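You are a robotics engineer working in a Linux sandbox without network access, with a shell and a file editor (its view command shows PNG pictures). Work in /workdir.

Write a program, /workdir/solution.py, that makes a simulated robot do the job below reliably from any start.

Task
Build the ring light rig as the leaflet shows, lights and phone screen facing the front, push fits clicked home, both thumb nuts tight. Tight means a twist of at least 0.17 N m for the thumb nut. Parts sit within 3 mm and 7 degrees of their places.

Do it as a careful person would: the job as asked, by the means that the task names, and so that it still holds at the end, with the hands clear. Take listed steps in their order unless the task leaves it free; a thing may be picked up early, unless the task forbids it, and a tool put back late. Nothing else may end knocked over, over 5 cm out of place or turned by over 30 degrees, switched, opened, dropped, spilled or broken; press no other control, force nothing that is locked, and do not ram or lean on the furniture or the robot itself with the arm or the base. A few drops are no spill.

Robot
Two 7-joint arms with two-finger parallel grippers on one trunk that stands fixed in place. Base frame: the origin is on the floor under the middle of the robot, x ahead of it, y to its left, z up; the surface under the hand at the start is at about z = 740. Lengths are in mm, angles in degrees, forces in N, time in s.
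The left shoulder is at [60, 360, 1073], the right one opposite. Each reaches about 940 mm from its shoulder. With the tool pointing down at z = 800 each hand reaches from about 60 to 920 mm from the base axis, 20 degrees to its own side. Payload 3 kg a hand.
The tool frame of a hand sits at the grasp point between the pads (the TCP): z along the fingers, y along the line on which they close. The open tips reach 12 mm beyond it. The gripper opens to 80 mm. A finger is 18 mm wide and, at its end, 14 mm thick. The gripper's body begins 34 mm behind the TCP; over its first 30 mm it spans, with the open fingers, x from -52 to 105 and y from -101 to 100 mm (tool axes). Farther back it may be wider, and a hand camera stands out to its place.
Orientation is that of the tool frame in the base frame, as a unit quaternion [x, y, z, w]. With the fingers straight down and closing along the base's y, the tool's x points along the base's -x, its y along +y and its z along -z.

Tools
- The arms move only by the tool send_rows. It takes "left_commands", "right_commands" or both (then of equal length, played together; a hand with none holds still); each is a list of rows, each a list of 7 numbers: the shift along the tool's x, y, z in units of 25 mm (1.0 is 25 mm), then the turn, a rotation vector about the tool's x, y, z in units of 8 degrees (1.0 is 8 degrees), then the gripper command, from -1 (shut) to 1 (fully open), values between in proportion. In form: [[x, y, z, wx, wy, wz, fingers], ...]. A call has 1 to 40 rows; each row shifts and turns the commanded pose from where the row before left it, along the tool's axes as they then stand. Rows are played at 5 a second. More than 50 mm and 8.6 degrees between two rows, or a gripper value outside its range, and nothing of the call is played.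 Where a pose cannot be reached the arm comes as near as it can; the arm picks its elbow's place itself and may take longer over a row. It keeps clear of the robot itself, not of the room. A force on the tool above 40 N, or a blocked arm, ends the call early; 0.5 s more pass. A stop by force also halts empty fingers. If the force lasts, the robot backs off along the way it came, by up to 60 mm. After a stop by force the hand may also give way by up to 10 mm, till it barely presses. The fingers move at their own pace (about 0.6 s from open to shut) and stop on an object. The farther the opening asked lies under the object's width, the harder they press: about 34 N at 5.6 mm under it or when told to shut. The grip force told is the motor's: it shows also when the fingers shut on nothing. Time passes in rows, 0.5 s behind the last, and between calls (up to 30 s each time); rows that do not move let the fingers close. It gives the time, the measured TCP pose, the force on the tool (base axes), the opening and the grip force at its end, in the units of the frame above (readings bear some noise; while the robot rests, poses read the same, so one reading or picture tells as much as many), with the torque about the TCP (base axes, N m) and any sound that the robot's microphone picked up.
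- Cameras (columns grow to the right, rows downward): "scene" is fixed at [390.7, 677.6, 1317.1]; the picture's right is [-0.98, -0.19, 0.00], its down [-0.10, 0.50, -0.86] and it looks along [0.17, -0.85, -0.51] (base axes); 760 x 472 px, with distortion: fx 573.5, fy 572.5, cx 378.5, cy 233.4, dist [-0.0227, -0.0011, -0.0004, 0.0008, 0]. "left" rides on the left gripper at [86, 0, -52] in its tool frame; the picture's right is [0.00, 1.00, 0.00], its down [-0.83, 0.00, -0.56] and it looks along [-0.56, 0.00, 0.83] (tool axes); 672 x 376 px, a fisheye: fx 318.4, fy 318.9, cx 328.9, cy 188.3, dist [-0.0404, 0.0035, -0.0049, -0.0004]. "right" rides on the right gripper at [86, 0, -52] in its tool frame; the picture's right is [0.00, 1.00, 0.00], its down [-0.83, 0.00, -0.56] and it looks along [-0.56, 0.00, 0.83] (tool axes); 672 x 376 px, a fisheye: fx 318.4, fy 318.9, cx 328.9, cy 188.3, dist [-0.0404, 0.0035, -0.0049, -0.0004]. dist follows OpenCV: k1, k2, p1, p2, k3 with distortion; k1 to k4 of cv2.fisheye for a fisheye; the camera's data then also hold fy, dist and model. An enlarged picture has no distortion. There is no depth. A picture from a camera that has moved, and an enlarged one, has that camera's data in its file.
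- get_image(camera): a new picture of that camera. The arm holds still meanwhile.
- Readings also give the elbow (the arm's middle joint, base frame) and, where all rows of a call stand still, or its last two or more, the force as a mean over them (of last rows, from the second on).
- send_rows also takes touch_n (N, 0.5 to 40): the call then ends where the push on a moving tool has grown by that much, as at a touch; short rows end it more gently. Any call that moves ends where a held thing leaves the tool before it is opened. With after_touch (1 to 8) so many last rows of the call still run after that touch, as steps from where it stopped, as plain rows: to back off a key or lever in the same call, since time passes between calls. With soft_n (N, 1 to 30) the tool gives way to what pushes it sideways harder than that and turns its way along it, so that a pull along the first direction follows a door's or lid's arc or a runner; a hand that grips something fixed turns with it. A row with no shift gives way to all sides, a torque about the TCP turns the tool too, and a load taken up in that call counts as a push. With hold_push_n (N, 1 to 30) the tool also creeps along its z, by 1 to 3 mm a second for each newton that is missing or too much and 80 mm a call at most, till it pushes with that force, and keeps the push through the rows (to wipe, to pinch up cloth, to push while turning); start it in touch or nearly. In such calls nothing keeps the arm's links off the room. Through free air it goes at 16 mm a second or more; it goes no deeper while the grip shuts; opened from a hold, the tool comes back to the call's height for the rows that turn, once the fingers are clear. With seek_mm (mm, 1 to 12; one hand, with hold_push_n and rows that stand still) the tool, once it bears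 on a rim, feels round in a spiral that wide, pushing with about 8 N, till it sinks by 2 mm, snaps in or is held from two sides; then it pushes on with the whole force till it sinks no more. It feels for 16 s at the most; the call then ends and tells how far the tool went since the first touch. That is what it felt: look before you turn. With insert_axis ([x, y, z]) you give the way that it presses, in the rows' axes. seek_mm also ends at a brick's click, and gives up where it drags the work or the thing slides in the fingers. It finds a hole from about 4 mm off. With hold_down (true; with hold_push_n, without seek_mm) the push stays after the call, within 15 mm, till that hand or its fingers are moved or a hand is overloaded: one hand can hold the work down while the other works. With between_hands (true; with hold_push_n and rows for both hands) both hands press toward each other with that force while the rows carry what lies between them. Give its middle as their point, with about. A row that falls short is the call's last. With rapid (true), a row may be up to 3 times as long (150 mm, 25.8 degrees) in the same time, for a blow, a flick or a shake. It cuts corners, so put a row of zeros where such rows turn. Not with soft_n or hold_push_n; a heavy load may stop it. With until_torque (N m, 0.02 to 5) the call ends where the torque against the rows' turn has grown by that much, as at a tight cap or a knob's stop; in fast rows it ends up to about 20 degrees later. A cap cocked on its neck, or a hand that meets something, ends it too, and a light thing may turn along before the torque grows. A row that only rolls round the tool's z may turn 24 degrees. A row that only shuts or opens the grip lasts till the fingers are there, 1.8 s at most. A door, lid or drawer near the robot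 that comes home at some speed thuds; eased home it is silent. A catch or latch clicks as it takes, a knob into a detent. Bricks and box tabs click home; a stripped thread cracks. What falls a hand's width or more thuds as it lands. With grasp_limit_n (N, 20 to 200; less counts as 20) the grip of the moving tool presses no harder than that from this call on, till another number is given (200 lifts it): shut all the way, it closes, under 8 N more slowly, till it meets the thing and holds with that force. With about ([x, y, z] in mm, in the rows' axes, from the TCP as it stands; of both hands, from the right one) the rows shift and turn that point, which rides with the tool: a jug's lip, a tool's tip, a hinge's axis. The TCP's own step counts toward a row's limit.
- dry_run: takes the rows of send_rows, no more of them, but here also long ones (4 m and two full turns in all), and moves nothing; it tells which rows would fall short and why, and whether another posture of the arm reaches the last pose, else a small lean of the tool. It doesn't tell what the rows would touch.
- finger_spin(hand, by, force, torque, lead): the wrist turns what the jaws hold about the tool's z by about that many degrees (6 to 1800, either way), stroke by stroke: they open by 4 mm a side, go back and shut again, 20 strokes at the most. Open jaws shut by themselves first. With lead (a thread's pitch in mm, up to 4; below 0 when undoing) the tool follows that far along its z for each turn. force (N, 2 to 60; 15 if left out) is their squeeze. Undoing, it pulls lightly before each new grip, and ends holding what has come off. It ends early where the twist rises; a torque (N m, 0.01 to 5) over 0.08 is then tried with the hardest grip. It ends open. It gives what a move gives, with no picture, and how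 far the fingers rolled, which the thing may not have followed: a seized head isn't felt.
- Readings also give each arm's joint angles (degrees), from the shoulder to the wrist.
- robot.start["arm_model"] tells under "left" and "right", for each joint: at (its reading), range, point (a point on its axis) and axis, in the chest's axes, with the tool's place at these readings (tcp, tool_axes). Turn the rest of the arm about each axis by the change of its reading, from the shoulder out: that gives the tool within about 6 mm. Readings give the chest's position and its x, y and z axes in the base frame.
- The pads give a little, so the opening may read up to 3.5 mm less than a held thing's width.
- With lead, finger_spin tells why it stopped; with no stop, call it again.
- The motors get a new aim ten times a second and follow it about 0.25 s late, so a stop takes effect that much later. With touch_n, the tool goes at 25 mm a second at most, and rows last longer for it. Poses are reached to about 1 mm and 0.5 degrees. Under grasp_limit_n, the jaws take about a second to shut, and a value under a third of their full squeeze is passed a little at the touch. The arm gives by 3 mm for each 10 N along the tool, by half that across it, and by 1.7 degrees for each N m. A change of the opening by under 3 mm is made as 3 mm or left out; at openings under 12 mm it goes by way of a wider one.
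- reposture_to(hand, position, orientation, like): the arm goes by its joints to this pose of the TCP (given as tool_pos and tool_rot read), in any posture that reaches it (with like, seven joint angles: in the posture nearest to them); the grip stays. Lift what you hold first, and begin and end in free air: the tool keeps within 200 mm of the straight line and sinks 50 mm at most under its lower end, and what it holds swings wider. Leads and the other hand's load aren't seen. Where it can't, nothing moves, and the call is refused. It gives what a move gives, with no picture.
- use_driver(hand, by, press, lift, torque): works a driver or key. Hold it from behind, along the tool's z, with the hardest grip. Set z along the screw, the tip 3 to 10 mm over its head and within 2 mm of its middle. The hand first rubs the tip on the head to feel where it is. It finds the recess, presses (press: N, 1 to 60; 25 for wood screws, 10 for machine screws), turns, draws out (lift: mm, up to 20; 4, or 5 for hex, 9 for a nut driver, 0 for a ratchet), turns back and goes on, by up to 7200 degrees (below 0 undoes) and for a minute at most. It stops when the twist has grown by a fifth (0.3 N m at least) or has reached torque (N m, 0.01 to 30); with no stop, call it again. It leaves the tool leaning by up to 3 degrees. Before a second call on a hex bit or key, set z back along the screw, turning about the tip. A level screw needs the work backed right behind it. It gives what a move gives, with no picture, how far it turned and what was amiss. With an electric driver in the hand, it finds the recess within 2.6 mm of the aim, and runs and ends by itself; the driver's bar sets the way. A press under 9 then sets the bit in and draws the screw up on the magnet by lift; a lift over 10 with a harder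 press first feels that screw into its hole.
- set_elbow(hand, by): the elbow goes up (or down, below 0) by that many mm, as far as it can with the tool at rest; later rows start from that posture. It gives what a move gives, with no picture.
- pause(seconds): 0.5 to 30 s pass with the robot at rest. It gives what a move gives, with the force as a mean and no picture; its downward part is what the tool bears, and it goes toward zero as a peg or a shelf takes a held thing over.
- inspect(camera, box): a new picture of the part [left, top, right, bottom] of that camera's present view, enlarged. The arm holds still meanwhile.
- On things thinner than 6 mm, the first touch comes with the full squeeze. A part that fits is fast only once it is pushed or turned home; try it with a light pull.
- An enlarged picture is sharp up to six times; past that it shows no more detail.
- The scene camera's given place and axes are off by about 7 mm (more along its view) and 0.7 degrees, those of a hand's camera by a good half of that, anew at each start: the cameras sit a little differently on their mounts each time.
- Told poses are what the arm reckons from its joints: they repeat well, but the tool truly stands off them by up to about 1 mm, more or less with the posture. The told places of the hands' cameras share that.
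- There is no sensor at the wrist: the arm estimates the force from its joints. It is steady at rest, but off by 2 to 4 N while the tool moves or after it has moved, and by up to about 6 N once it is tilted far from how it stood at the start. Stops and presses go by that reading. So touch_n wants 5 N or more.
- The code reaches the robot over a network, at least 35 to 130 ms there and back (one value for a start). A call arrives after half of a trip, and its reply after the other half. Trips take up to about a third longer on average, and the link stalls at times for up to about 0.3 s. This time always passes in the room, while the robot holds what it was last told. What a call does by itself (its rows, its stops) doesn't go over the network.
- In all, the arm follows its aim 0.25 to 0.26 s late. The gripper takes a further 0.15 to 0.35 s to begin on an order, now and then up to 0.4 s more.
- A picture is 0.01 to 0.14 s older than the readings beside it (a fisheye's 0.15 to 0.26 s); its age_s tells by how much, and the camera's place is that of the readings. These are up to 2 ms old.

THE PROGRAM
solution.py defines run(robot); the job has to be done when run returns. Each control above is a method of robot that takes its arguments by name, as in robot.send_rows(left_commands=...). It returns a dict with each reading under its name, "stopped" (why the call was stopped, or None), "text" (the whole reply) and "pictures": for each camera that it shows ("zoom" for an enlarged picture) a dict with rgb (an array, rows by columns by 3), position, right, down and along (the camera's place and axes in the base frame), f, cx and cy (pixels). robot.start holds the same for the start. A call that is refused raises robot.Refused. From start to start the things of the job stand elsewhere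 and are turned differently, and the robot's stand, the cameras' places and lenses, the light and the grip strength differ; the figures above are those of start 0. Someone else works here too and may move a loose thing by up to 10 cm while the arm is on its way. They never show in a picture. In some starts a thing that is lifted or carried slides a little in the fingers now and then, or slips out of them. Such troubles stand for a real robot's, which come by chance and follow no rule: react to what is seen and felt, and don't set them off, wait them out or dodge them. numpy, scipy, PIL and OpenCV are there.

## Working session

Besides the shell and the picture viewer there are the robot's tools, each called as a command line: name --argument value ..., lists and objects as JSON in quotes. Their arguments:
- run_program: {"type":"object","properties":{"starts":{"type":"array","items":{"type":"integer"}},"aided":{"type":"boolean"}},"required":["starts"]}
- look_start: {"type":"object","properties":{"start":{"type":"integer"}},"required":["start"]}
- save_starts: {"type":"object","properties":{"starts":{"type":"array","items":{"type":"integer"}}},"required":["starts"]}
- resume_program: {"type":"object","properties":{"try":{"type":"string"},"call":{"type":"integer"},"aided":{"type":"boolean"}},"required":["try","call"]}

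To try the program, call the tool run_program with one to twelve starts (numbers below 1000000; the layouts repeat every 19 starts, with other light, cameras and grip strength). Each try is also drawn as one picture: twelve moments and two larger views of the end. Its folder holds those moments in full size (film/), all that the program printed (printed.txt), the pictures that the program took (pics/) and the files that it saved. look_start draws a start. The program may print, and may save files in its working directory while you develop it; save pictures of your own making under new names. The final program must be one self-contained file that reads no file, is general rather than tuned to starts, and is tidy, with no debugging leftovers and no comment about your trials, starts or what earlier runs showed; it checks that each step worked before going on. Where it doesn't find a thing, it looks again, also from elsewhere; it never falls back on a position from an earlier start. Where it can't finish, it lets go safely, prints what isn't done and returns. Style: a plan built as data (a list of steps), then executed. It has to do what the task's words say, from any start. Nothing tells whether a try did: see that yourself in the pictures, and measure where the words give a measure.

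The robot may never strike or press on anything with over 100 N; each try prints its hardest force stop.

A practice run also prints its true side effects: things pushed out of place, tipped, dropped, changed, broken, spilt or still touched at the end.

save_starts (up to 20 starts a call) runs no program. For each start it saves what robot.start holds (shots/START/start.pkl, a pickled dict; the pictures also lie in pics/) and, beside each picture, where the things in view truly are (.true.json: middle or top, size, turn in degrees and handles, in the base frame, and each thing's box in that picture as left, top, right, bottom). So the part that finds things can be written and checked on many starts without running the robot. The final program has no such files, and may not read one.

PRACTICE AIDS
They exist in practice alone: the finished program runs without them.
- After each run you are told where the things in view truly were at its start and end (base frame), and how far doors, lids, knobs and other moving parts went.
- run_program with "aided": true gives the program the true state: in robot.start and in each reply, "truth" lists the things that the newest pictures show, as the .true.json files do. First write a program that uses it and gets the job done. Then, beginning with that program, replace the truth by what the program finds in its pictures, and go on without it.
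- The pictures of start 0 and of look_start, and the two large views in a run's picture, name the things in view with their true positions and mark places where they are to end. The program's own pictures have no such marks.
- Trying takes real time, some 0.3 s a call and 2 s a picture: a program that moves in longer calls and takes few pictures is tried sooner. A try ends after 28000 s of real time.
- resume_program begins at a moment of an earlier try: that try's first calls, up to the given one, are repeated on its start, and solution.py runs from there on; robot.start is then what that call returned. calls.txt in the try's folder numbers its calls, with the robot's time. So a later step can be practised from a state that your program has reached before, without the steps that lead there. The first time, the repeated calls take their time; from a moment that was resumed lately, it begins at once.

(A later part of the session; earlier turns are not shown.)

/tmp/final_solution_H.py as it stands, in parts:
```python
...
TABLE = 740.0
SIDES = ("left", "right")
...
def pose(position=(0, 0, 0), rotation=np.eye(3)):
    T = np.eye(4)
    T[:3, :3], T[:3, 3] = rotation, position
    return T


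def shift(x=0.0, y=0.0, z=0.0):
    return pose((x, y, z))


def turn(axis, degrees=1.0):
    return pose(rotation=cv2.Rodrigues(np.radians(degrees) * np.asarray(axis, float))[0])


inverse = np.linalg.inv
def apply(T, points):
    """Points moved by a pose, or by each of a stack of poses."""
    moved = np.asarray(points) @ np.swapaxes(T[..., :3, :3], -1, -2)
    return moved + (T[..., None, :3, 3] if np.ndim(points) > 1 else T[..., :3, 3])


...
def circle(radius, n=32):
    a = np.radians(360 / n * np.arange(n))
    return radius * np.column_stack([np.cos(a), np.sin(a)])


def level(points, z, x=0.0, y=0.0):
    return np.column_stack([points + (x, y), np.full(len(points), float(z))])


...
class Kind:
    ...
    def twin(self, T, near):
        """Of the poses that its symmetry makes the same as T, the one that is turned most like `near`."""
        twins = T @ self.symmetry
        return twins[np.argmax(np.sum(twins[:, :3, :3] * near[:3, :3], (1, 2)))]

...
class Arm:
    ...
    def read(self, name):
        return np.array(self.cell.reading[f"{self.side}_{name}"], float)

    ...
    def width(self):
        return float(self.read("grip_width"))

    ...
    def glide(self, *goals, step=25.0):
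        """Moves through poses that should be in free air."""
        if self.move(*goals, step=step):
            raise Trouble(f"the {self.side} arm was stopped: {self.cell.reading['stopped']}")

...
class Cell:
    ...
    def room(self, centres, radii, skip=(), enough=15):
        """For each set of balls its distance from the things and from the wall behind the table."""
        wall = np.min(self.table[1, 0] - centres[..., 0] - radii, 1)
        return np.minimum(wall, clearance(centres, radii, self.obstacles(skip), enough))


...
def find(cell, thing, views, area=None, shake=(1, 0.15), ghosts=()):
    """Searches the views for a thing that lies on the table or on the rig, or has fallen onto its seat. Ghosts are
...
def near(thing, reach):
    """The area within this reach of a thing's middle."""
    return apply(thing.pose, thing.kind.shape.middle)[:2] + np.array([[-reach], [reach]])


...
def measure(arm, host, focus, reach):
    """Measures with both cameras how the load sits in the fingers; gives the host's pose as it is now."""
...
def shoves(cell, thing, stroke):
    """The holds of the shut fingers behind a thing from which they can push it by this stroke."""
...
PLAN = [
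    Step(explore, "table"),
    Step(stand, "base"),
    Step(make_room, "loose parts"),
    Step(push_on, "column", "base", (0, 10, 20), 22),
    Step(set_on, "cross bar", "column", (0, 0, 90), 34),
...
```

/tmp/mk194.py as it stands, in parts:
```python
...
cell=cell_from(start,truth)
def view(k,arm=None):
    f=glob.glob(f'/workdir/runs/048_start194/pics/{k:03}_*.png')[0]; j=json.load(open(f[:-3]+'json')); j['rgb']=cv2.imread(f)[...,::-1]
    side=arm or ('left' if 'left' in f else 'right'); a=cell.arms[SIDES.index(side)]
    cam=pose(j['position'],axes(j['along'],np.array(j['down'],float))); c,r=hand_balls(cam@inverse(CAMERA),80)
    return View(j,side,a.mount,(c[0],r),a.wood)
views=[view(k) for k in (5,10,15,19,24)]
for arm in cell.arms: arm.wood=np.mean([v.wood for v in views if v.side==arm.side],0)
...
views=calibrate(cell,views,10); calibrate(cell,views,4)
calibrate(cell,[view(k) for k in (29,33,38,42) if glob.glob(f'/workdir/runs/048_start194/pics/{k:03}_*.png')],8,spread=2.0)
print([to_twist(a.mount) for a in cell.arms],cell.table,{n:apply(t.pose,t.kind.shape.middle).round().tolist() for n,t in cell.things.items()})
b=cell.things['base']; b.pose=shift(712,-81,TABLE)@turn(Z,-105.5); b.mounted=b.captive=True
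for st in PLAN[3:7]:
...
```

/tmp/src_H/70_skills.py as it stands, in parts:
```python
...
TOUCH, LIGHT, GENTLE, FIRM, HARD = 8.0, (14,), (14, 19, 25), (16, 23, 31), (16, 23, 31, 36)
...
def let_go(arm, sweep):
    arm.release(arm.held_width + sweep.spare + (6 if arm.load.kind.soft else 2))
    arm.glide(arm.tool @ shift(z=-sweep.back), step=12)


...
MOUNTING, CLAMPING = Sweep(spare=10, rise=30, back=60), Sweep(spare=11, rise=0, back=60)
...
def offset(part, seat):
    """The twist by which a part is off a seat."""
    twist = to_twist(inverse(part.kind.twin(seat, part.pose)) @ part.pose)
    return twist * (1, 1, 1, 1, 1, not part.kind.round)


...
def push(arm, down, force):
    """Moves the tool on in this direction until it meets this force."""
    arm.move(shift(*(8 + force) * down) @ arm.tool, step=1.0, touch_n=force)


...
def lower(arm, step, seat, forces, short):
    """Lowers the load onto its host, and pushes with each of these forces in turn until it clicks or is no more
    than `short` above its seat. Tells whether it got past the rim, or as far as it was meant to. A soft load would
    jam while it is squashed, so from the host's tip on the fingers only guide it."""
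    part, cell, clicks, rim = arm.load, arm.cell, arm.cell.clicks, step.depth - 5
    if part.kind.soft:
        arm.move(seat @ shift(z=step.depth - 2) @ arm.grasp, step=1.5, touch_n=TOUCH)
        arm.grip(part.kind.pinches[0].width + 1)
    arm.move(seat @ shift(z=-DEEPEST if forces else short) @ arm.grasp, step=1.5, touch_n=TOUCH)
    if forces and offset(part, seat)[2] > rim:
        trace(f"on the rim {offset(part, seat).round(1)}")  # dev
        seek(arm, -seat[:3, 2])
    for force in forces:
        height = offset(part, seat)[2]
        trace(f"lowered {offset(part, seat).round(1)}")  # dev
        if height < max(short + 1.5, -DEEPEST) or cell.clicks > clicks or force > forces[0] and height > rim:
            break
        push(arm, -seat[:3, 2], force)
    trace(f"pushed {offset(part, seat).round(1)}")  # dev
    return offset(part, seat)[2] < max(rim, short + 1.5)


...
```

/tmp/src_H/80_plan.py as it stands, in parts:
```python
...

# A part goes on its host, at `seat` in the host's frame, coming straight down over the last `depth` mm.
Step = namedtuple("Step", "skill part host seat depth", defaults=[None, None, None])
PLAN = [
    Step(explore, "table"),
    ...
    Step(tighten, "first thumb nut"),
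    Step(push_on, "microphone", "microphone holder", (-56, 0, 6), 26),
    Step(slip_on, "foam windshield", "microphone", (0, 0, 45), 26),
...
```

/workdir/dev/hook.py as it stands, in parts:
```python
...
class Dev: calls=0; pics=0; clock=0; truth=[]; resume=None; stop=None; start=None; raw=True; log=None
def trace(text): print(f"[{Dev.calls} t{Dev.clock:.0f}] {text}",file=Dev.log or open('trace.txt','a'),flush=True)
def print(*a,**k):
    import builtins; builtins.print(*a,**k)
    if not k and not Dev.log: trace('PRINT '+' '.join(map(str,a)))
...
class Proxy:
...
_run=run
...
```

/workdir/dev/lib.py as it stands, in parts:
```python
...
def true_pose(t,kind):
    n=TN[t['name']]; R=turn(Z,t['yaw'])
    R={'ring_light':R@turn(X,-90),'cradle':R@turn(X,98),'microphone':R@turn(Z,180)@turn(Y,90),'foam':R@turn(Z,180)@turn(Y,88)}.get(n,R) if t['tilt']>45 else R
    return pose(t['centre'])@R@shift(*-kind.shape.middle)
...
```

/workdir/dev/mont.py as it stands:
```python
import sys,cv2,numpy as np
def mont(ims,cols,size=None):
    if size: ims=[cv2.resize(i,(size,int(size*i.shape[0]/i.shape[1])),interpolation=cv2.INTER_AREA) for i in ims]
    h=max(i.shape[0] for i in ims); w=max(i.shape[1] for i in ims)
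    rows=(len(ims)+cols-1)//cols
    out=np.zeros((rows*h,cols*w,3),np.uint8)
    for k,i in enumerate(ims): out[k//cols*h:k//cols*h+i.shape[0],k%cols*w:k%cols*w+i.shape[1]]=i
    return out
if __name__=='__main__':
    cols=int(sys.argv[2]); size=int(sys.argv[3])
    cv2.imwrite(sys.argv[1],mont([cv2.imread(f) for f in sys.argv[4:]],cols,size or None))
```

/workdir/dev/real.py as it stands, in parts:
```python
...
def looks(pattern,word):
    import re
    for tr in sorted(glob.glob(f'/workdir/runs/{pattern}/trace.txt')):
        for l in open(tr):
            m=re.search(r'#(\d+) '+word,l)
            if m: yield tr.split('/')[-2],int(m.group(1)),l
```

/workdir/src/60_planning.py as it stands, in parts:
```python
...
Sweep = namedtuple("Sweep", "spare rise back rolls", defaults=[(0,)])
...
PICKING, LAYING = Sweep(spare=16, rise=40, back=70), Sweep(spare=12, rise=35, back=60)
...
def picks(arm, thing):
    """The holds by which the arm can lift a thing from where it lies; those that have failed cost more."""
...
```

```bash
cd /workdir; head -c 1800 /tmp/judge.py; echo; tail -n 22 /tmp/judge.py | cut -c1-220; ls runs/054_start213/pics | grep png | tail -n +95 | tr '\n' ' '; tail -n 150 runs/054_start213/calls.txt | awk '{printf "%s:%s ",$1,substr($4,1,4)}'
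```

```text
import numpy as np
# base, bar, holder, fill, phone, column, nutA, nutB, mic, foam, ring, cradle : x y z yaw
R={116:"660 -235 761 -120;647 -228 865 -119;717 -153 878 -119;618 -331 888 -119;622 -215 959 -118;668 -240 822 -30;634 -301 876 0;702 -179 876 0;729 -131 904 0;728 -131 936 0;668 -240 955 -119;623 -215 889 62",
120:"538 -154 761 -147;530 -142 865 -146;626 -108 878 -146;456 -220 888 -146;513 -118 959 -146;543 -163 822 -57;485 -201 876 0;601 -123 876 0;646 -94 904 0;646 -93 936 0;543 -162 955 -147;514 -119 889 34",
123:"740 -126 761 -120;728 -119 865 -120;799 -46 878 -120;696 -221 888 -120;703 -105 959 -122;749 -131 822 -120;713 -191 876 0;784 -71 876 0;811 -24 904 0;811 -24 936 0;748 -131 955 -120;703 -104 889 58",
124:"706 -184 761 -120;694 -177 865 -121;765 -104 878 -120;661 -279 888 -121;669 -162 959 -121;714 -189 822 -30;678 -250 876 0;750 -129 876 0;778 -83 904 0;777 -83 936 0;714 -189 955 -120;669 -163 889 59",
127:"669 -226 761 -120;657 -219 865 -120;727 -145 878 -119;625 -321 888 -120;632 -204 959 -122;678 -231 822 -30;643 -292 876 0;712 -170 876 0;739 -123 904 0;739 -123 936 0;678 -231 955 -120;632 -205 889 58",
128:"631 -299 761 -105;617 -296 865 -106;667 -207 878 -106;612 -403 888 -106;589 -288 959 -106;640 -302 822 -106;621 -369 876 0;659 -235 876 0;674 -183 904 0;673 -183 936 0;640 -302 955 -106;590 -288 889 74",
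129:"738 -18 761 -104;724 -15 865 -104;772 75 878 -104;723 -122 888 -104;696 -8 959 -103;748 -21 822 -104;731 -89 876 0;764 47 876 0;777 100 904 0;777 100 936 0;748 -21 955 -105;697 -9 889 77",
130:"749 -139 761 -90;735 -139 865 -90;759 -40 878 -89;759 -244 888 -90;706 -139 959 -89;759 -139 822 -90;759 -209 876 0;759 -69 876 0;758 -15 904 0;758 -15 936 0;759 -139 955 -90;707 -140 889 91",
132:"604 -155 761 -120;591 -148 865 -120;661 -73 878 -
130:"749 -139 761 -90;735 -139 865 -90;759 -40 878 -89;759 -244 888 -90;706 -139 959 -89;759 -139 822 -90;759 -209 876 0;759 -69 876 0;758 -15 904 0;758 -15 936 0;759 -139 955 -90;707 -140 889 91",
132:"604 -155 761 -120;591 -148 865 -120;661 -73 878 -119;560 -250 888 -120;565 -134 959 -119;612 -160 822 -120;577 -220 876 0;646 -99 876 0;673 -51 904 0;673 -51 936 0;612 -160 955 -120;566 -134 889 61",
114:"689 -150 761 -104;675 -146 865 -105;725 -57 878 -105;671 -253 888 -105;647 -139 959 -105;699 -152 822 -105;680 -220 876 0;717 -85 876 0;731 -33 904 0;731 -33 936 0;698 -152 955 -105;648 -139 889 75",
117:"719 -229 761 -105;706 -226 865 -105;754 -136 878 -104;703 -333 888 -105;678 -218 959 -103;729 -232 822 -15;711 -300 876 0;747 -164 876 0;760 -112 904 0;760 -112 936 0;729 -232 955 -105;679 -219 889 77",
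119:"682 -102 761 -122;670 -94 865 -122;743 -23 878 -122;634 -195 888 -122;645 -79 959 -122;691 -107 822 -122;653 -166 876 0;727 -48 876 0;756 -2 904 0;756 -2 936 0;691 -107 955 -122;646 -79 889 58"}
names="base bar holder fill phone column nutA nutB mic foam ring cradle".split()
nom=np.array([(0,0),(0,-14),(-100.5,10),(103.75,10),(0,-42),(0,10),(70,10),(-70,10),(-126,10),(-126,10),(0,10),(0,-42)])
for s,t in R.items():
    a=np.array([[float(x) for x in p.split()] for p in t.split(';')]); y=np.radians(a[0,3]); c,n=np.cos(y),np.sin(y)
    loc=(a[:,:2]-a[0,:2])@np.array([[c,-n],[n,c]]); e=np.linalg.norm(loc-nom,axis=1)
    dy=[(a[k,3]-a[0,3]+p/2)%p-p/2 for k,p in((1,360),(2,360),(3,360),(4,360),(5,90),(10,360),(11,180))]
    print(s,'worst',names[e.argmax()],round(e.max(),1),'yaw',max(np.abs(dy)),(loc-nom)[[2,3,8]].round(1).tolist())
print('each part against its host')
H=dict(column=('base',(0,10)),bar=('column',(0,-24)),holder=('bar',(-100.5,24)),fill=('bar',(103.75,24)),nutA=('bar',(70,24)),nutB=('bar',(-70,24)),mic=('holder',(-25.5,0)),foam=('mic',(0,0)),ring=('column',(0,0)),cradle
allo={k:[] for k in H}
for s,t in R.items():
    a=dict(zip(names,np.array([[float(x) for x in p.split()] for p in t.split(';')])))
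    d=a['nutA'][:2]-a['nutB'][:2]; ybar=np.arctan2(d[1],d[0])
    for k,(h,n) in H.items():
        y=ybar if h!='base' else np.radians(a['base'][3]); c,s_=np.cos(y),np.sin(y)
        allo[k].append((a[k][:2]-a[h][:2])@np.array([[c,-s_],[s_,c]])-n)
for k,v in allo.items(): v=np.array(v); print(k,'mean',v.mean(0).round(1),'max',np.linalg.norm(v,axis=1).max().round(1))
292_zoom.png 293_zoom.png 294_left.png 295_right.png 299_zoom.png 307_zoom.png 308_zoom.png 309_left.png 310_right.png 316_zoom.png 317_zoom.png 318_left.png 319_right.png 326_zoom.png 327_zoom.png 328_left.png 329_right.png 336_zoom.png 352_zoom.png 353_zoom.png 354_left.png 355_right.png 358_zoom.png 359_zoom.png 360_left.png 361_right.png 374_zoom.png 375_zoom.png 376_left.png 377_right.png 397_zoom.png 398_zoom.png 399_left.png 400_right.png 407_zoom.png 417_zoom.png 418_zoom.png 419_left.png 420_right.png 425_zoom.png 426_zoom.png 427_left.png 428_right.png 443_zoom.png 444_zoom.png 445_left.png 446_right.png 518_zoom.png 519_zoom.png 520_left.png 521_right.png 527_zoom.png 528_zoom.png 529_left.png 530_right.png 585_zoom.png 586_zoom.png 587_left.png 588_right.png 594_zoom.png 602_zoom.png 603_zoom.png 604_left.png 605_right.png 608_zoom.png 609_zoom.png 610_left.png 611_right.png 621_zoom.png 622_zoom.png 623_left.png 624_right.png 629_right.png 634_left.png 638_left.png 641_right.png 645_right.png 649_left.png 653_left.png 455:send 456:fing 457:send 458:fing 459:send 460:fing 461:send 462:fing 463:send 464:fing 465:send 466:fing 467:send 468:fing 469:send 470:send 471:paus 472:insp 473:insp 474:get_ 475:get_ 476:repo 477:send 478:repo 479:paus 480:insp 481:insp 482:get_ 483:get_ 484:send 485:paus 486:send 487:paus 488:send 489:paus 490:send 491:paus 492:send 493:fing 494:send 495:fing 496:send 497:fing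 498:send 499:fing 500:send 501:fing 502:send 503:fing 504:send 505:fing 506:send 507:fing 508:send 509:fing 510:send 511:fing 512:send 513:fing 514:send 515:fing 516:send 517:fing 518:send 519:fing 520:send 521:fing 522:send 523:fing 524:send 525:fing 526:send 527:fing 528:send 529:fing 530:send 531:fing 532:send 533:send 534:paus 535:insp 536:insp 537:get_ 538:get_ 539:repo 540:repo 541:send 542:paus 543:insp 544:send 545:send 546:send 547:repo 548:repo 549:repo 550:paus 551:insp 552:insp 553:get_ 554:get_ 555:send 556:paus 557:insp 558:insp 559:get_ 560:get_ 561:send 562:paus 563:send 564:send 565:send 566:send 567:send 568:send 569:paus 570:insp 571:insp 572:get_ 573:get_ 574:repo 575:repo 576:paus 577:get_ 578:repo 579:repo 580:repo 581:paus 582:get_ 583:repo 584:repo 585:paus 586:get_ 587:repo 588:paus 589:get_ 590:repo 591:repo 592:paus 593:get_ 594:repo 595:repo 596:paus 597:get_ 598:repo 599:repo 600:paus 601:get_ 602:repo 603:repo 604:repo 
```

View /workdir/runs/054_start213/film.png

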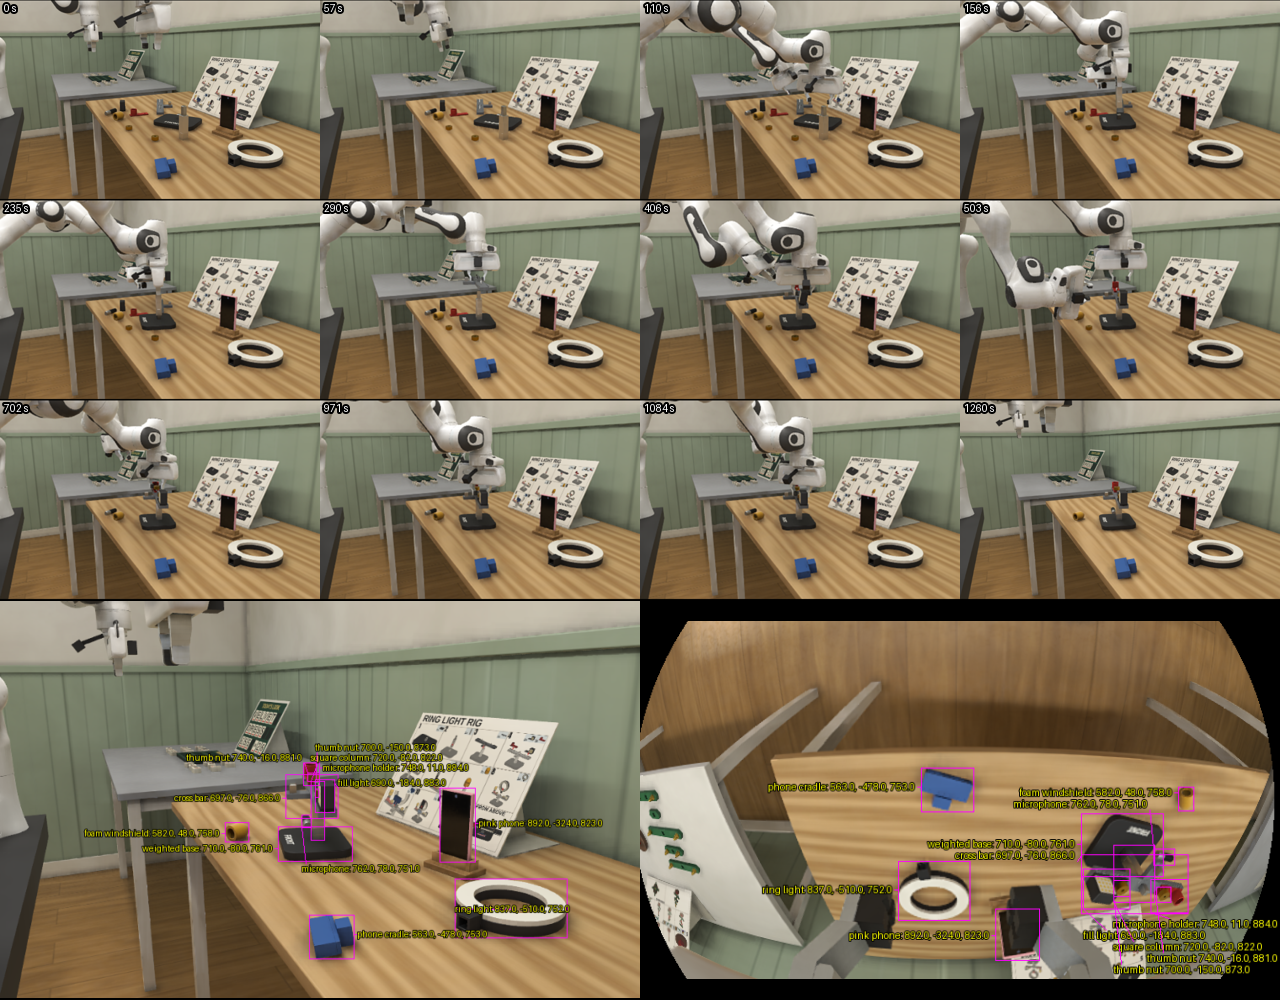

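```bash
cd /workdir; python3 - <<'E'
import cv2,numpy as np,glob
ims=[]
for k in (602,608,621,623,603,609,622,624):
    f=glob.glob(f'/workdir/runs/054_start213/pics/{k:03}_*.png')[0]
    im=cv2.imread(f); im=cv2.resize(im,(420,420),interpolation=cv2.INTER_AREA); cv2.putText(im,str(k),(5,20),0,0.7,(0,0,255),2); ims.append(im)
cv2.imwrite('/tmp/o.png',np.vstack([np.hstack(ims[:4]),np.hstack(ims[4:])]))
E
sed -n 555,574p runs/054_start213/calls.txt | tr '\n' ';'
python3 - <<'E'
s=open('/tmp/judge.py').read()
new='''R={209:"661 -210 761 -120;648 -203 865 -121;719 -130 878 -120;616 -305 888 -121;623 -189 959 -122;669 -215 822 -120;633 -275 876 0;705 -155 876 0;732 -108 904 0;732 -108 936 0;669 -215 955 -120;624 -189 889 58",
212:"726 -226 761 -106;712 -222 865 -106;762 -133 878 -105;707 -329 888 -106;685 -215 959 -105;736 -229 822 -16;716 -296 876 0;754 -161 876 0;768 -109 904 0;768 -109 936 0;736 -228 955 -106;685 -215 889 75",
214:"684 -104 761 -121;671 -97 865 -121;743 -24 878 -121;638 -199 888 -121;647 -82 959 -121;692 -109 822 -121;656 -169 876 0;728 -50 876 0;756 -3 904 0;755 -3 936 0;692 -109 955 -121;647 -82 889 59",
215:"576 -171 761 -120;563 -164 865 -121;635 -91 878 -120;531 -266 888 -121;539 -149 959 -119;584 -176 822 -31;548 -236 876 0;620 -116 876 0;647 -69 904 0;647 -69 936 0;584 -176 955 -121;539 -149 889 62",
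218:"700 -185 761 -120;688 -178 865 -121;760 -105 878 -120;656 -280 888 -120;664 -164 959 -119;709 -190 822 -120;673 -251 876 0;744 -130 876 0;772 -83 904 0;772 -83 936 0;709 -190 955 -120;664 -164 889 61",
220:"800 -214 761 -90;786 -214 865 -90;810 -114 878 -90;809 -318 888 -91;757 -214 959 -89;810 -213 822 -90;809 -284 876 0;810 -144 876 0;810 -89 904 0;809 -89 936 0;810 -213 955 -91;757 -213 889 91",
221:"635 -91 761 -120;623 -84 865 -120;693 -11 878 -120;591 -186 888 -120;598 -70 959 -121;644 -96 822 -30;608 -157 876 0;678 -36 876 0;706 11 904 0;706 11 936 0;643 -96 955 -120;598 -70 889 59",
222:"677 -229 761 -123;664 -222 865 -121;737 -150 878 -121;630 -323 888 -121;640 -207 959 -120;685 -235 822 -34;648 -294 876 0;721 -175 876 0;749 -128 904 0;749 -128 936 0;685 -235 955 -123;640 -207 889 59",
224:"741 -6 761 -106;728 -3 865 -105;777 87 878 -106;722 -109 888 -106;700 6 959 -103;751 -9 822 -106;732 -76 876 0;769 59 876 0;784 111 904 0;783 111 936 0;751 -9 955 -106;700 5 889 77",
225:"751 -140 761 -90;737 -141 865 -90;762 -41 878 -90;760 -245 888 -91;708 -141 959 -93;761 -140 822 -91;761 -211 876 0;761 -71 876 0;762 -16 904 0;761 -16 936 0;761 -140 955 -90;709 -141 889 87",
227:"570 -140 761 -105;556 -137 865 -105;605 -47 878 -105;552 -244 888 -105;528 -130 959 -105;579 -143 822 -105;561 -211 876 0;597 -76 876 0;612 -23 904 0;611 -23 936 0;579 -143 955 -105;529 -129 889 75"}
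'''
exec(s[:s.index('R={')]+new+s[s.index('names='):])
E
```

```text
555 1162.9 s send_rows;556 1164.0 s pause;557 1164.0 s inspect;558 1164.1 s inspect;559 1164.2 s get_image;560 1164.2 s get_image;561 1167.3 s send_rows;562 1168.3 s pause;563 1170.7 s send_rows;564 1174.3 s send_rows;565 1178.2 s send_rows;566 1182.9 s send_rows;567 1184.9 s send_rows;568 1186.6 s send_rows;569 1187.7 s pause;570 1187.7 s inspect;571 1187.8 s inspect;572 1187.8 s get_image;573 1187.9 s get_image;574 1204.9 s reposture_to;209 worst holder 2.2 yaw 2.0 [[2.2, 0.2], [1.0, -1.5], [2.2, 0.5]]
212 worst mic 2.7 yaw 1.0 [[1.2, -1.0], [0.5, 0.1], [2.0, -1.9]]
214 worst foam 3.1 yaw 0.0 [[1.5, -0.6], [1.4, -0.5], [2.3, -0.3]]
215 worst mic 2.2 yaw 2.0 [[1.7, 1.1], [1.0, -1.5], [2.2, 0.5]]
218 worst holder 2.3 yaw 1.0 [[1.2, 2.0], [0.5, -0.6], [1.7, 1.4]]
220 worst cradle 1.4 yaw 1.0 [[0.5, 0.0], [0.2, -1.0], [1.0, 0.0]]
221 worst holder 2.2 yaw 1.0 [[2.2, 0.2], [0.5, -0.6], [2.2, 0.5]]
222 worst mic 5.1 yaw 3.0 [[1.6, -2.7], [0.7, 1.8], [2.1, -4.6]]
224 worst foam 2.7 yaw 3.0 [[1.2, -1.0], [0.5, 0.1], [1.7, -0.9]]
225 worst mic 2.2 yaw 3.0 [[1.5, 1.0], [1.2, -1.0], [2.0, 1.0]]
227 worst foam 2.5 yaw 0.0 [[1.6, -0.3], [1.4, -0.5], [2.1, 0.3]]
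each part against its host
column mean [ 0.1 -0.1] max 1.0
bar mean [ 0.4 -0.2] max 1.2
holder mean [1.  0.1] max 2.3
fill mean [ 0.3 -0.1] max 1.8
nutA mean [-0.1 -0.1] max 1.1
nutB mean [ 0.  -0.1] max 1.1
mic mean [ 0.4 -0.2] max 1.4
foam mean [ 0.1 -0.4] max 1.0
ring mean [-0.  -0.1] max 1.0
cradle mean [-0.1 -0.3] max 1.3
phone mean [ 0.2 -0.3] max 1.4
```

View /tmp/o.png

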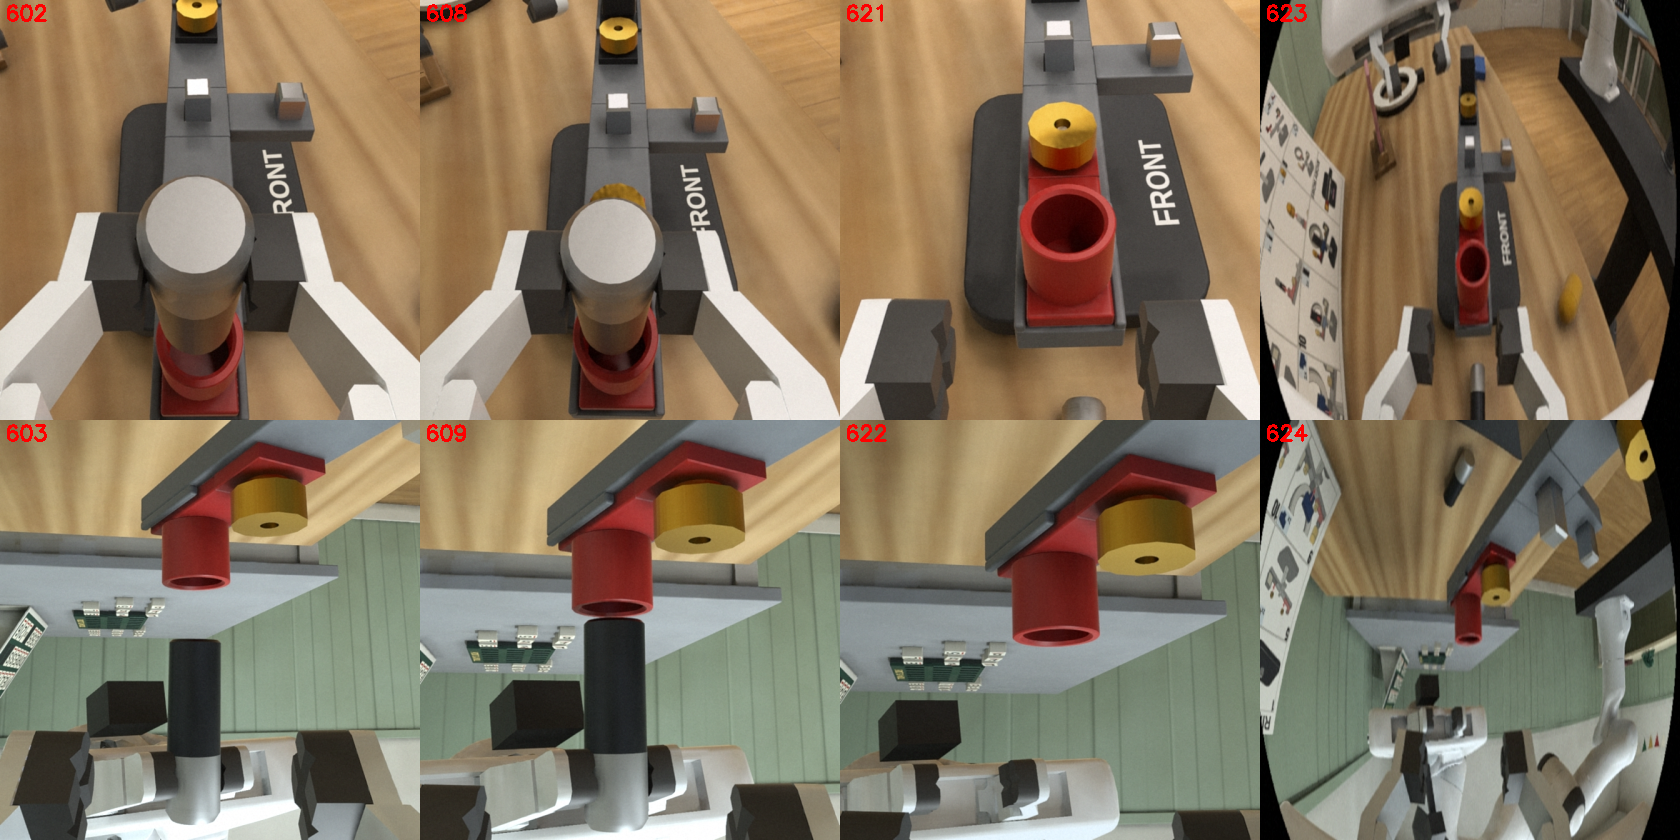

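```bash
cd /workdir; for f in $(ls runs/0[2-4]*_start*/trace.txt); do awk '/===== step/{on=($0~/step 10 microphone/)} on&&/(lowered|pushed|on the rim|PRINT|HEARD)/{s=$0; sub(/^\[[^]]*\] /,"",s); if(s~/HEARD/) {sub(/.*HEARD/,"H",s); s=substr(s,1,22)} else if(s!~/PRINT/){gsub(/[][]/," ",s); n=split(s,w," "); s=w[1] ":" w[n-3]}; printf "%s | ",s; any=1} END{if(any) print FILENAME}' $f; done | sed 's/runs\///; s/\/trace.txt//' | cut -c1-210 | tail -50
```

```text
lowered:15.9 | lowered:-7.1 | H snap STOP row 17 (ri | lowered:-9. | pushed:-9. | 031_start29
lowered:-6.7 | lowered:-10.8 | H snap STOP row 16 (ri | lowered:-12.8 | pushed:-12.8 | 031_start32
lowered:-4.1 | lowered:-10.6 | H snap STOP row 15 (ri | lowered:-12.2 | pushed:-12.2 | 031_start33
lowered:-4.6 | lowered:-10.2 | lowered:-12.6 | pushed:-27.5 | H snap STOP row 17 (le | 031_start34
lowered:-7.4 | lowered:-11.4 | H snap STOP row 18 (le | lowered:-11.7 | pushed:-11.7 | 031_start35
lowered:-5.8 | lowered:-9.4 | H snap STOP row 24 (le | lowered:-14. | pushed:-14. | 031_start47
lowered:9.7 | lowered:-10.6 | H snap STOP row 17 (ri | lowered:-13.4 | pushed:-13.4 | 032_start38
lowered:14.3 | lowered:-5.7 | lowered:-11.4 | H snap STOP row 39 (le | pushed:-27.3 | 032_start39
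lowered:-4.1 | lowered:-9.6 | H snap STOP row 30 (ri | lowered:-21.8 | pushed:-21.8 | 032_start41
H thud STOP stopped (l | PRINT microphone: the microphone slipped out of the fingers | PRINT microphone: the right camera finds no place to look from | PRINT microphone: the microphone slipped out of the finger
lowered:-5.6 | lowered:-11.2 | lowered:-24.4 | pushed:-24.4 | H snap STOP row 16 (ri | 032_start43
lowered:-5.2 | lowered:-7.4 | H snap STOP row 14 (ri | lowered:-9.7 | pushed:-9.7 | 032_start44
lowered:13.3 | lowered:-7.9 | H snap STOP row 14 (le | lowered:-12.5 | pushed:-12.5 | 032_start45
lowered:-4.6 | lowered:-6.6 | H snap STOP row 19 (ri | lowered:-7.1 | pushed:-7.1 | 032_start46
lowered:-4.1 | lowered:-6.8 | lowered:-8.5 | H snap STOP row 35 (le | pushed:-25.8 | 032_start49
lowered:-4.7 | lowered:-11.7 | H snap STOP row 15 (ri | lowered:-13. | pushed:-13. | 032_start50
lowered:-4.9 | lowered:-10.8 | H snap STOP row 14 (ri | lowered:-11.7 | pushed:-11.7 | 032_start55
```

```bash
cd /workdir; python3 - <<'E'
s=open('/tmp/mk194.py').read().split("b=cell.things['base']")[0].replace('048_start194','054_start213')
import glob
print([f.split('/')[-1] for f in sorted(glob.glob('/workdir/runs/054_start213/pics/*.png'))[3:13]])
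open('/tmp/mk213.py','w').write(s.replace("views=[view(k) for k in (5,10,15,19,24)]","KS=[int(f.split('/')[-1][:3]) for f in sorted(glob.glob('/workdir/runs/054_start213/pics/*.png'))[3:12]]; views=[view(k) for k in KS[:5]]").replace("(29,33,38,42)","KS[5:]")+'''
b=cell.things['base']; b.pose=shift(710,-80,TABLE)@turn(Z,-105.5); b.mounted=b.captive=True
for st in PLAN[3:9]:
    p=cell.things[st.part]; p.pose=cell.things[st.host].pose@shift(*st.seat); p.mounted=p.captive=True
mic=cell.things['microphone']; true=true_pose(dict(name='microphone',centre=[762,78,751],yaw=-19,tilt=90),mic.kind)
vs=[view(k) for k in (629,634,638,641,645)]
mic.pose=None; find(cell,mic,vs); print('far',None if mic.pose is None else (apply(mic.pose,mic.kind.shape.middle),mic.pose[:3,2]))
if mic.pose is not None:
    area=near(mic,120); find(cell,mic,[view(649),view(653)],area); print('near',None if mic.pose is None else (apply(mic.pose,mic.kind.shape.middle),mic.pose[:3,2]))
mic.pose=true
for a in cell.arms:
    f=picks(a,mic); print(a.side,len(f.cost),f.cost[:3],f.width[:3])
print([len(shoves(cell,mic,st)) for st in level(circle(90,12),0)])
pickle.dump(0,open('/tmp/x','wb'))
ims=[cv2.imread(glob.glob(f'/workdir/runs/054_start213/pics/{k}_*.png')[0]) for k in (634,638,649,653)]
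cv2.imwrite('/tmp/o.png',np.vstack([np.hstack(ims[:2]),np.hstack(ims[2:])]))
''')
E
timeout 200 python3 /tmp/mk213.py | tail -n +2
```

```text
['005_right.png', '010_left.png', '015_left.png', '019_right.png', '024_right.png', '029_left.png', '033_left.png', '038_right.png', '042_right.png', '047_zoom.png']
 [1205.  500.]] {'base': [789.0, -126.0, 761.0], 'leaflet': [1087.0, -94.0, 873.0], 'ring light': [837.0, -512.0, 752.0], 'cross bar': [862.0, 161.0, 756.0], 'phone': [893.0, -325.0, 823.0], 'microphone holder': [686.0, 78.0, 756.0], 'phone cradle': [562.0, -480.0, 753.0], 'fill light': [645.0, 216.0, 766.0], 'microphone': [567.0, 155.0, 751.0], 'foam windshield': [582.0, 47.0, 760.0], 'first thumb nut': [626.0, -257.0, 748.0], 'second thumb nut': [576.0, -109.0, 748.0], 'column': [726.0, -288.0, 802.0], 'phone rest': [892.0, -324.0, 755.0]}
far (array([762.41,  76.76, 750.85]), array([-0.34, -0.94,  0.  ]))
near (array([761.8 ,  76.7 , 750.85]), array([-0.32, -0.95,  0.  ]))
left 0 [] []
right 0 [] []
[1, 0, 0, 0, 0, 0, 0, 0, 0, 0, 0, 0]
```

```bash
cd /workdir; python3 - <<'E'
s=open('/tmp/mk213.py').read().split("vs=[view(k)")[0]
open('/tmp/t213.py','w').write(s+'''
import lib
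def with_sweep(sw,f):
    old=lib.PICKING; lib.PICKING=sw
    try: return f()
    finally: lib.PICKING=old
SW=[PICKING,Sweep(10,0,70),Sweep(8,0,50),Sweep(10,10,50)]
mic.pose=true
print('true',[[len(with_sweep(sw,lambda:picks(a,mic)).cost) for a in cell.arms] for sw in SW])
r=np.random.default_rng(1); t0=time.time()
for k in range(40):
    th=[mic,cell.things['foam windshield']][k%2]; keep=th.pose
    rest=min(th.kind.rests,key=lambda T:abs(T[2,2]))
    p=apply(b.pose,(r.uniform(-200,-95),r.uniform(-70,70),0))
    T=turn(Z,r.uniform(0,360))@rest; th.pose=shift(*(p-apply(T,th.kind.shape.middle))[:2],TABLE)@T
    pts=apply(th.pose,th.kind.outer_points)[None]
    if cell.room(pts,np.zeros(pts.shape[1]),[th])[0]>0:
        n=[sum(len(with_sweep(sw,lambda:picks(a,th)).cost) for a in cell.arms) for sw in SW]
        if not n[0]: print(th.name[:4],apply(inverse(b.pose),p)[:2].round(),n,'shoves',sum(len(shoves(cell,th,st))>0 for st in level(circle(90,12),0)),flush=True)
        else: print('.',end='')
    th.pose=keep
print(time.time()-t0)
''')
E
timeout 200 python3 /tmp/t213.py | tail -n +3
```

```text
true [[0, 0], [0, 0], [0, 0], [0, 0]]
micr [-146.   63.] [0, 0, 0, 0] shoves 0
micr [-165.   40.] [0, 12, 0, 0] shoves 0
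.foam [-171.  -48.] [0, 0, 0, 0] shoves 1
.foam [-118.   16.] [0, 0, 0, 0] shoves 0
.micr [-138.  -34.] [0, 0, 0, 0] shoves 0
micr [-184.   45.] [0, 2, 2, 2] shoves 3
foam [-117.  -43.] [0, 0, 0, 0] shoves 0
..foam [-124.   47.] [0, 0, 0, 0] shoves 0
micr [-177.   20.] [0, 0, 0, 0] shoves 2
micr [-113.   54.] [0, 0, 0, 0] shoves 0
micr [-113.  -61.] [0, 48, 48, 48] shoves 0
micr [-127.  -45.] [0, 6, 6, 2] shoves 0
..foam [-124.   22.] [0, 0, 0, 0] shoves 0
.10.841521263122559
```

```bash
cd /workdir; python3 - <<'E'
def sub(f,a,b):
    s=open(f).read(); assert s.count(a)==1,(f,a,s.count(a)); open(f,'w').write(s.replace(a,b))
sub('src/70_skills.py','''    part, cell, clicks, rim = arm.load, arm.cell, arm.cell.clicks, step.depth - 5
''','''    part, cell, clicks, rim = arm.load, arm.cell, arm.cell.clicks, step.depth - 5 - step.give
''')
sub('src/70_skills.py','''    if forces and offset(part, seat)[2] > rim:
''','''    if forces and offset(part, seat)[2] > rim + step.give:
''')
sub('src/80_plan.py','''# A part goes on its host, at `seat` in the host's frame, coming straight down over the last `depth` mm.
Step = namedtuple("Step", "skill part host seat depth", defaults=[None, None, None])
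''','''# A part goes on its host, at `seat` in the host's frame, coming straight down over the last `depth` mm. At the end
# of the cross bar, which rocks on the column, the host sinks by up to `give` mm under the push.
Step = namedtuple("Step", "skill part host seat depth give", defaults=[None, None, None, 0])
''')
sub('src/80_plan.py','''(-56, 0, 6), 26),''','''(-56, 0, 6), 26, give=16),''')
s=open('/tmp/mk213.py').read().split("mic=cell.things['microphone']")[0]
open('/tmp/mk213b.py','w').write(s+'''
cell.things['column'].clicked=True
mic=cell.things['microphone']; mic.pose=true_pose(dict(name='microphone',centre=[762,78,751],yaw=-19,tilt=90),mic.kind)
S={k:v for k,v in start.items() if k not in('truth','text')}; S['pictures']={h:{k:v for k,v in start['pictures'][h].items() if k!='rgb'} for h in SIDES}
for name,calls in (('a',562),('b',604)):
  pickle.dump(dict(things={n:{k:v for k,v in t.__dict__.items() if k!='kind'} for n,t in cell.things.items()},table=cell.table,explored=True,calls=calls,pics=0,start=S,reading={},step=10,
  arms=[dict(mount=a.mount,wood=a.wood,opening=o,grasp=None,held_width=0.0,sure=True,load=None) for a,o in zip(cell.arms,(80.0,80.0))]),open(f'/tmp/s213{name}.pkl','wb'))
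''')
E
python3 /tmp/mk213b.py | cut -c1-150 | head -1
cat > /tmp/p213.py <<'E'


_restore = restore
def restore(cell, s):
    _restore(cell, s)
    step = PLAN[10]; mic, host, bar_ = (cell.things[n] for n in (step.part, step.host, "cross bar"))
    arm = min(cell.arms, key=lambda a: a.width); arm.opening = 0.0
    mic.pose = bar_.pose @ turn(Y, 2.7) @ inverse(bar_.pose) @ host.pose @ shift(*step.seat) @ shift(z=28.5)
    arm.load, arm.grasp, arm.held_width = mic, inverse(mic.pose) @ arm.tool, arm.width
    trace(f"grasp {arm.side} {arm.grasp[:3, 3]}")
    seen = measure(arm, host, apply(host.pose, np.add(step.seat, (0, 0, step.depth))), 7) @ shift(*step.seat)
    trace(f"measured off {offset(mic, seen)}")
    seat = pose(mic.pose[:3, 3], mic.kind.twin(seen, mic.pose)[:3, :3]) @ shift(z=-28.5)
    above = shift(z=8) @ arm.tool
    entered = lower(arm, step, seat, FIRM, -np.inf)
    trace(f"ENTERED {entered}")
    if entered:
        mic.mounted = True; let_go(arm, MOUNTING); mic.clicked = cell.clicks > 0
    else:
        arm.glide(above, step=8)


def run(robot):
    Dev.resume['reading'] = {k: v for k, v in robot.start.items() if k not in ('pictures', 'truth', 'text')}
    for a, h in zip(Dev.resume['arms'], SIDES): a['opening'] = float(robot.start[h + '_grip_width'])
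    _run(Proxy(robot))
E
python3 dev/build.py dev resume=/tmp/s213a.pkl stop=10 extra=/tmp/p213.py
```

```text
[array([ 0.89,  2.59,  1.02,  0.06, -0.22,  0.1 ]), array([ 0.54, -0.05, -2.87, -0.21,  0.35,  0.02])] [[ 500. -800.]
resume at call 562
2696 lines
```

resume_program --try "054_start213" --call 562

```text
start 213: the program ran to its end; ended at 1220 s after 35 calls; force stops 0; side effects: none; picture: runs/055_start213/film.png
truly, at the start (base frame, mm): weighted base middle [790.0, -125.0, 761.0], turned -53.0 degrees; cross bar middle [862.0, 161.0, 756.0], turned 66.0 degrees; microphone holder middle [686.0, 77.0, 756.0], turned -5.0 degrees; fill light middle [646.0, 215.0, 766.0], turned -107.0 degrees; pink phone middle [892.0, -324.0, 823.0], turned -77.0 degrees; square column middle [726.0, -287.0, 802.0], turned -80.0 degrees; thumb nut middle [577.0, -108.0, 748.0], turned -80.0 degrees; thumb nut middle [627.0, -257.0, 748.0], turned 15.0 degrees; microphone middle [568.0, 155.0, 751.0], turned 36.0 degrees; foam windshield middle [582.0, 48.0, 758.0], turned -155.0 degrees; ring light middle [837.0, -510.0, 752.0], turned -80.0 degrees; phone cradle middle [563.0, -478.0, 753.0], turned -108.0 degrees; phone rest middle [892.0, -324.0, 755.0], turned -77.0 degrees
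truly, at the end (base frame, mm): weighted base middle [710.0, -80.0, 761.0], turned -105.0 degrees; cross bar middle [697.0, -75.0, 866.0], turned -107.0 degrees; microphone holder middle [749.0, 13.0, 878.0], turned -107.0 degrees; fill light middle [690.0, -182.0, 888.0], turned -107.0 degrees; pink phone middle [892.0, -324.0, 823.0], turned -77.0 degrees; square column middle [720.0, -82.0, 822.0], turned -107.0 degrees; thumb nut middle [740.0, -15.0, 876.0], turned -52.0 degrees; thumb nut middle [700.0, -149.0, 876.0], turned 126.0 degrees; microphone middle [756.0, 37.0, 904.0], turned 98.0 degrees; foam windshield middle [582.0, 48.0, 758.0], turned -155.0 degrees; ring light middle [837.0, -510.0, 752.0], turned -80.0 degrees; phone cradle middle [563.0, -478.0, 753.0], turned -108.0 degrees
Not done: foam windshield, ring light, phone cradle, phone, hands clear
```

```bash
cd /workdir; cp /tmp/final_solution_H.py solution.py; cut -c1-200 $(ls -d runs/*_start213 | tail -1)/trace.txt | head -70
```

```text
[562 t0] grasp left [-6.9   6.77 51.45]
[566 t0] #1 fit [0.55 0.49] [0.53 0.48]: microphone [757.7  36.  935.6] ; microphone holder [750.   12.  880.5] 
[566 t0] facing [1.   1.01]
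[566 t0] measured off [-1.17  0.07 29.05 -0.17  0.53  0.  ]
[567 t1175]   l send_r 30 {'touch_n': 8.0} -> [760.2, 39.7, 946.3] F[-4.5, 1.5, 1.7] M[0.1, -0.01, 0.48] w21.1/45 STOP row 9 (left hand): touch
[567 t1175] lowered [-0.  -0.6 20.7 -0.3  0.1  0. ]
[568 t1179]   l send_r 25 {'touch_n': 16} -> [761.1, 40.5, 943.4] F[-3.1, 2.9, 2.7] M[0.01, 0.1, 0.54] w21.1/45 STOP row 16 (left hand): touch
[568 t1179] lowered [-1.2 -0.1 17.8 -0.4  0.2  0. ]
[568 t1179] pushed [-1.2 -0.1 17.8 -0.4  0.2  0. ]
[568 t1179] ENTERED False
[569 t1180]   l send_r 3  -> [760.3, 38.2, 960.6] F[-4.1, 1.2, -1.8] M[-0.21, 0.02, 0.32] w21.1/46
[569 t1180] ===== step 10 microphone (cpu 5)
[570 t1182]   l repost   -> [758.7, 42.4, 977.6] F[-1.9, 0.0, -1.3] M[-0.04, 0.08, 0.46] w21.1/45 dq0
[571 t1185]   r repost   -> [778.0, -77.5, 961.6] F[1.3, 3.1, -0.5] M[-0.2, -0.01, 0.16] w41.7/0 dq1
[576 t1186] #1 fit [0.5  0.49] [0.57 0.49]: microphone [759.4  35.  958.4] ; microphone holder [747.9  12.2 879.4] 
[576 t1186] facing [0.9  1.01]
[576 t1186] microphone off [ 5.   5.1 53.4  0.7 -4.1 -0. ]
[577 t1190]   l send_r 3 {'touch_n': 8.0} -> [753.6, 41.6, 956.7] F[-1.6, 1.0, 0.1] M[0.09, 0.16, 0.35] w21.1/45
[582 t1191] #2 fit [0.59 0.47] [0.58 0.46]: microphone [754.4  37.1 937.2] ; microphone holder [747.8  12.9 879.6] 
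[582 t1191] facing [0.97 1.06]
[582 t1191] microphone off [-0.3  0.  31.7  0.1 -0.6  0. ]
[583 t1195]   l send_r 1 {'touch_n': 8.0} -> [754.2, 41.2, 953.2] F[-1.1, -0.4, -0.5] M[0.05, 0.22, 0.29] w21.1/45
[585 t1202]   l send_r 30 {'touch_n': 8.0} -> [755.4, 43.5, 919.5] F[-1.7, 2.0, 0.8] M[-0.08, 0.22, 0.5] w21.1/45 STOP row 27 (left hand): touch
[585 t1202] lowered [-0.9  1.1 -5.4 -0.3 -0.6  0. ]
[586 t1205]   l send_r 25 {'touch_n': 16} -> [755.2, 45.0, 918.7] F[-1.9, 2.9, 2.4] M[0.11, 0.16, 0.51] w21.1/45 HEARD snap STOP row 12 (left hand): touch
[586 t1205] lowered [-2.4  1.1 -6.2 -0.5 -0.6  0. ]
[586 t1205] pushed [-2.4  1.1 -6.2 -0.5 -0.6  0. ]
[587 t1207]   l send_r 1  -> [755.1, 44.9, 918.8] F[-2.6, -0.5, 0.2] M[0.08, 0.06, 0.5] w33.1/0
[588 t1208]   l send_r 5  -> [744.1, 98.1, 935.6] F[-2.4, -0.6, -1.0] M[-0.07, 0.08, 0.33] w33.1/0
[593 t1209] #3 fit [0.63 0.45] [0.67 0.44]: microphone [754.9  38.4 904.3] ; microphone holder [747.8  12.9 878.2] 
[593 t1209] microphone sits [-2.2  0.4  0.6  0.3  2.1  0. ]
[594 t1213]   l repost   -> [602.8, 290.1, 1056.6] F[-1.4, -1.0, -1.7] M[0.13, -0.08, 0.11] w33.1/0 dq1
[595 t1215]   l repost   -> [380.2, 470.0, 1120.0] F[0.2, -1.7, -1.8] M[0.34, -0.05, 0.02] w33.1/0 dq0
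[596 t1218]   r repost   -> [638.7, -311.5, 1102.6] F[2.2, -0.1, 0.2] M[0.16, 0.07, 0.11] w41.7/0 dq2
[597 t1220]   r repost   -> [380.2, -469.6, 1120.0] F[2.3, 1.9, -0.5] M[-0.17, 0.21, 0.11] w41.7/0 dq1
[597 t1220] PRINT Not done: foam windshield, ring light, phone cradle, phone, hands clear
```

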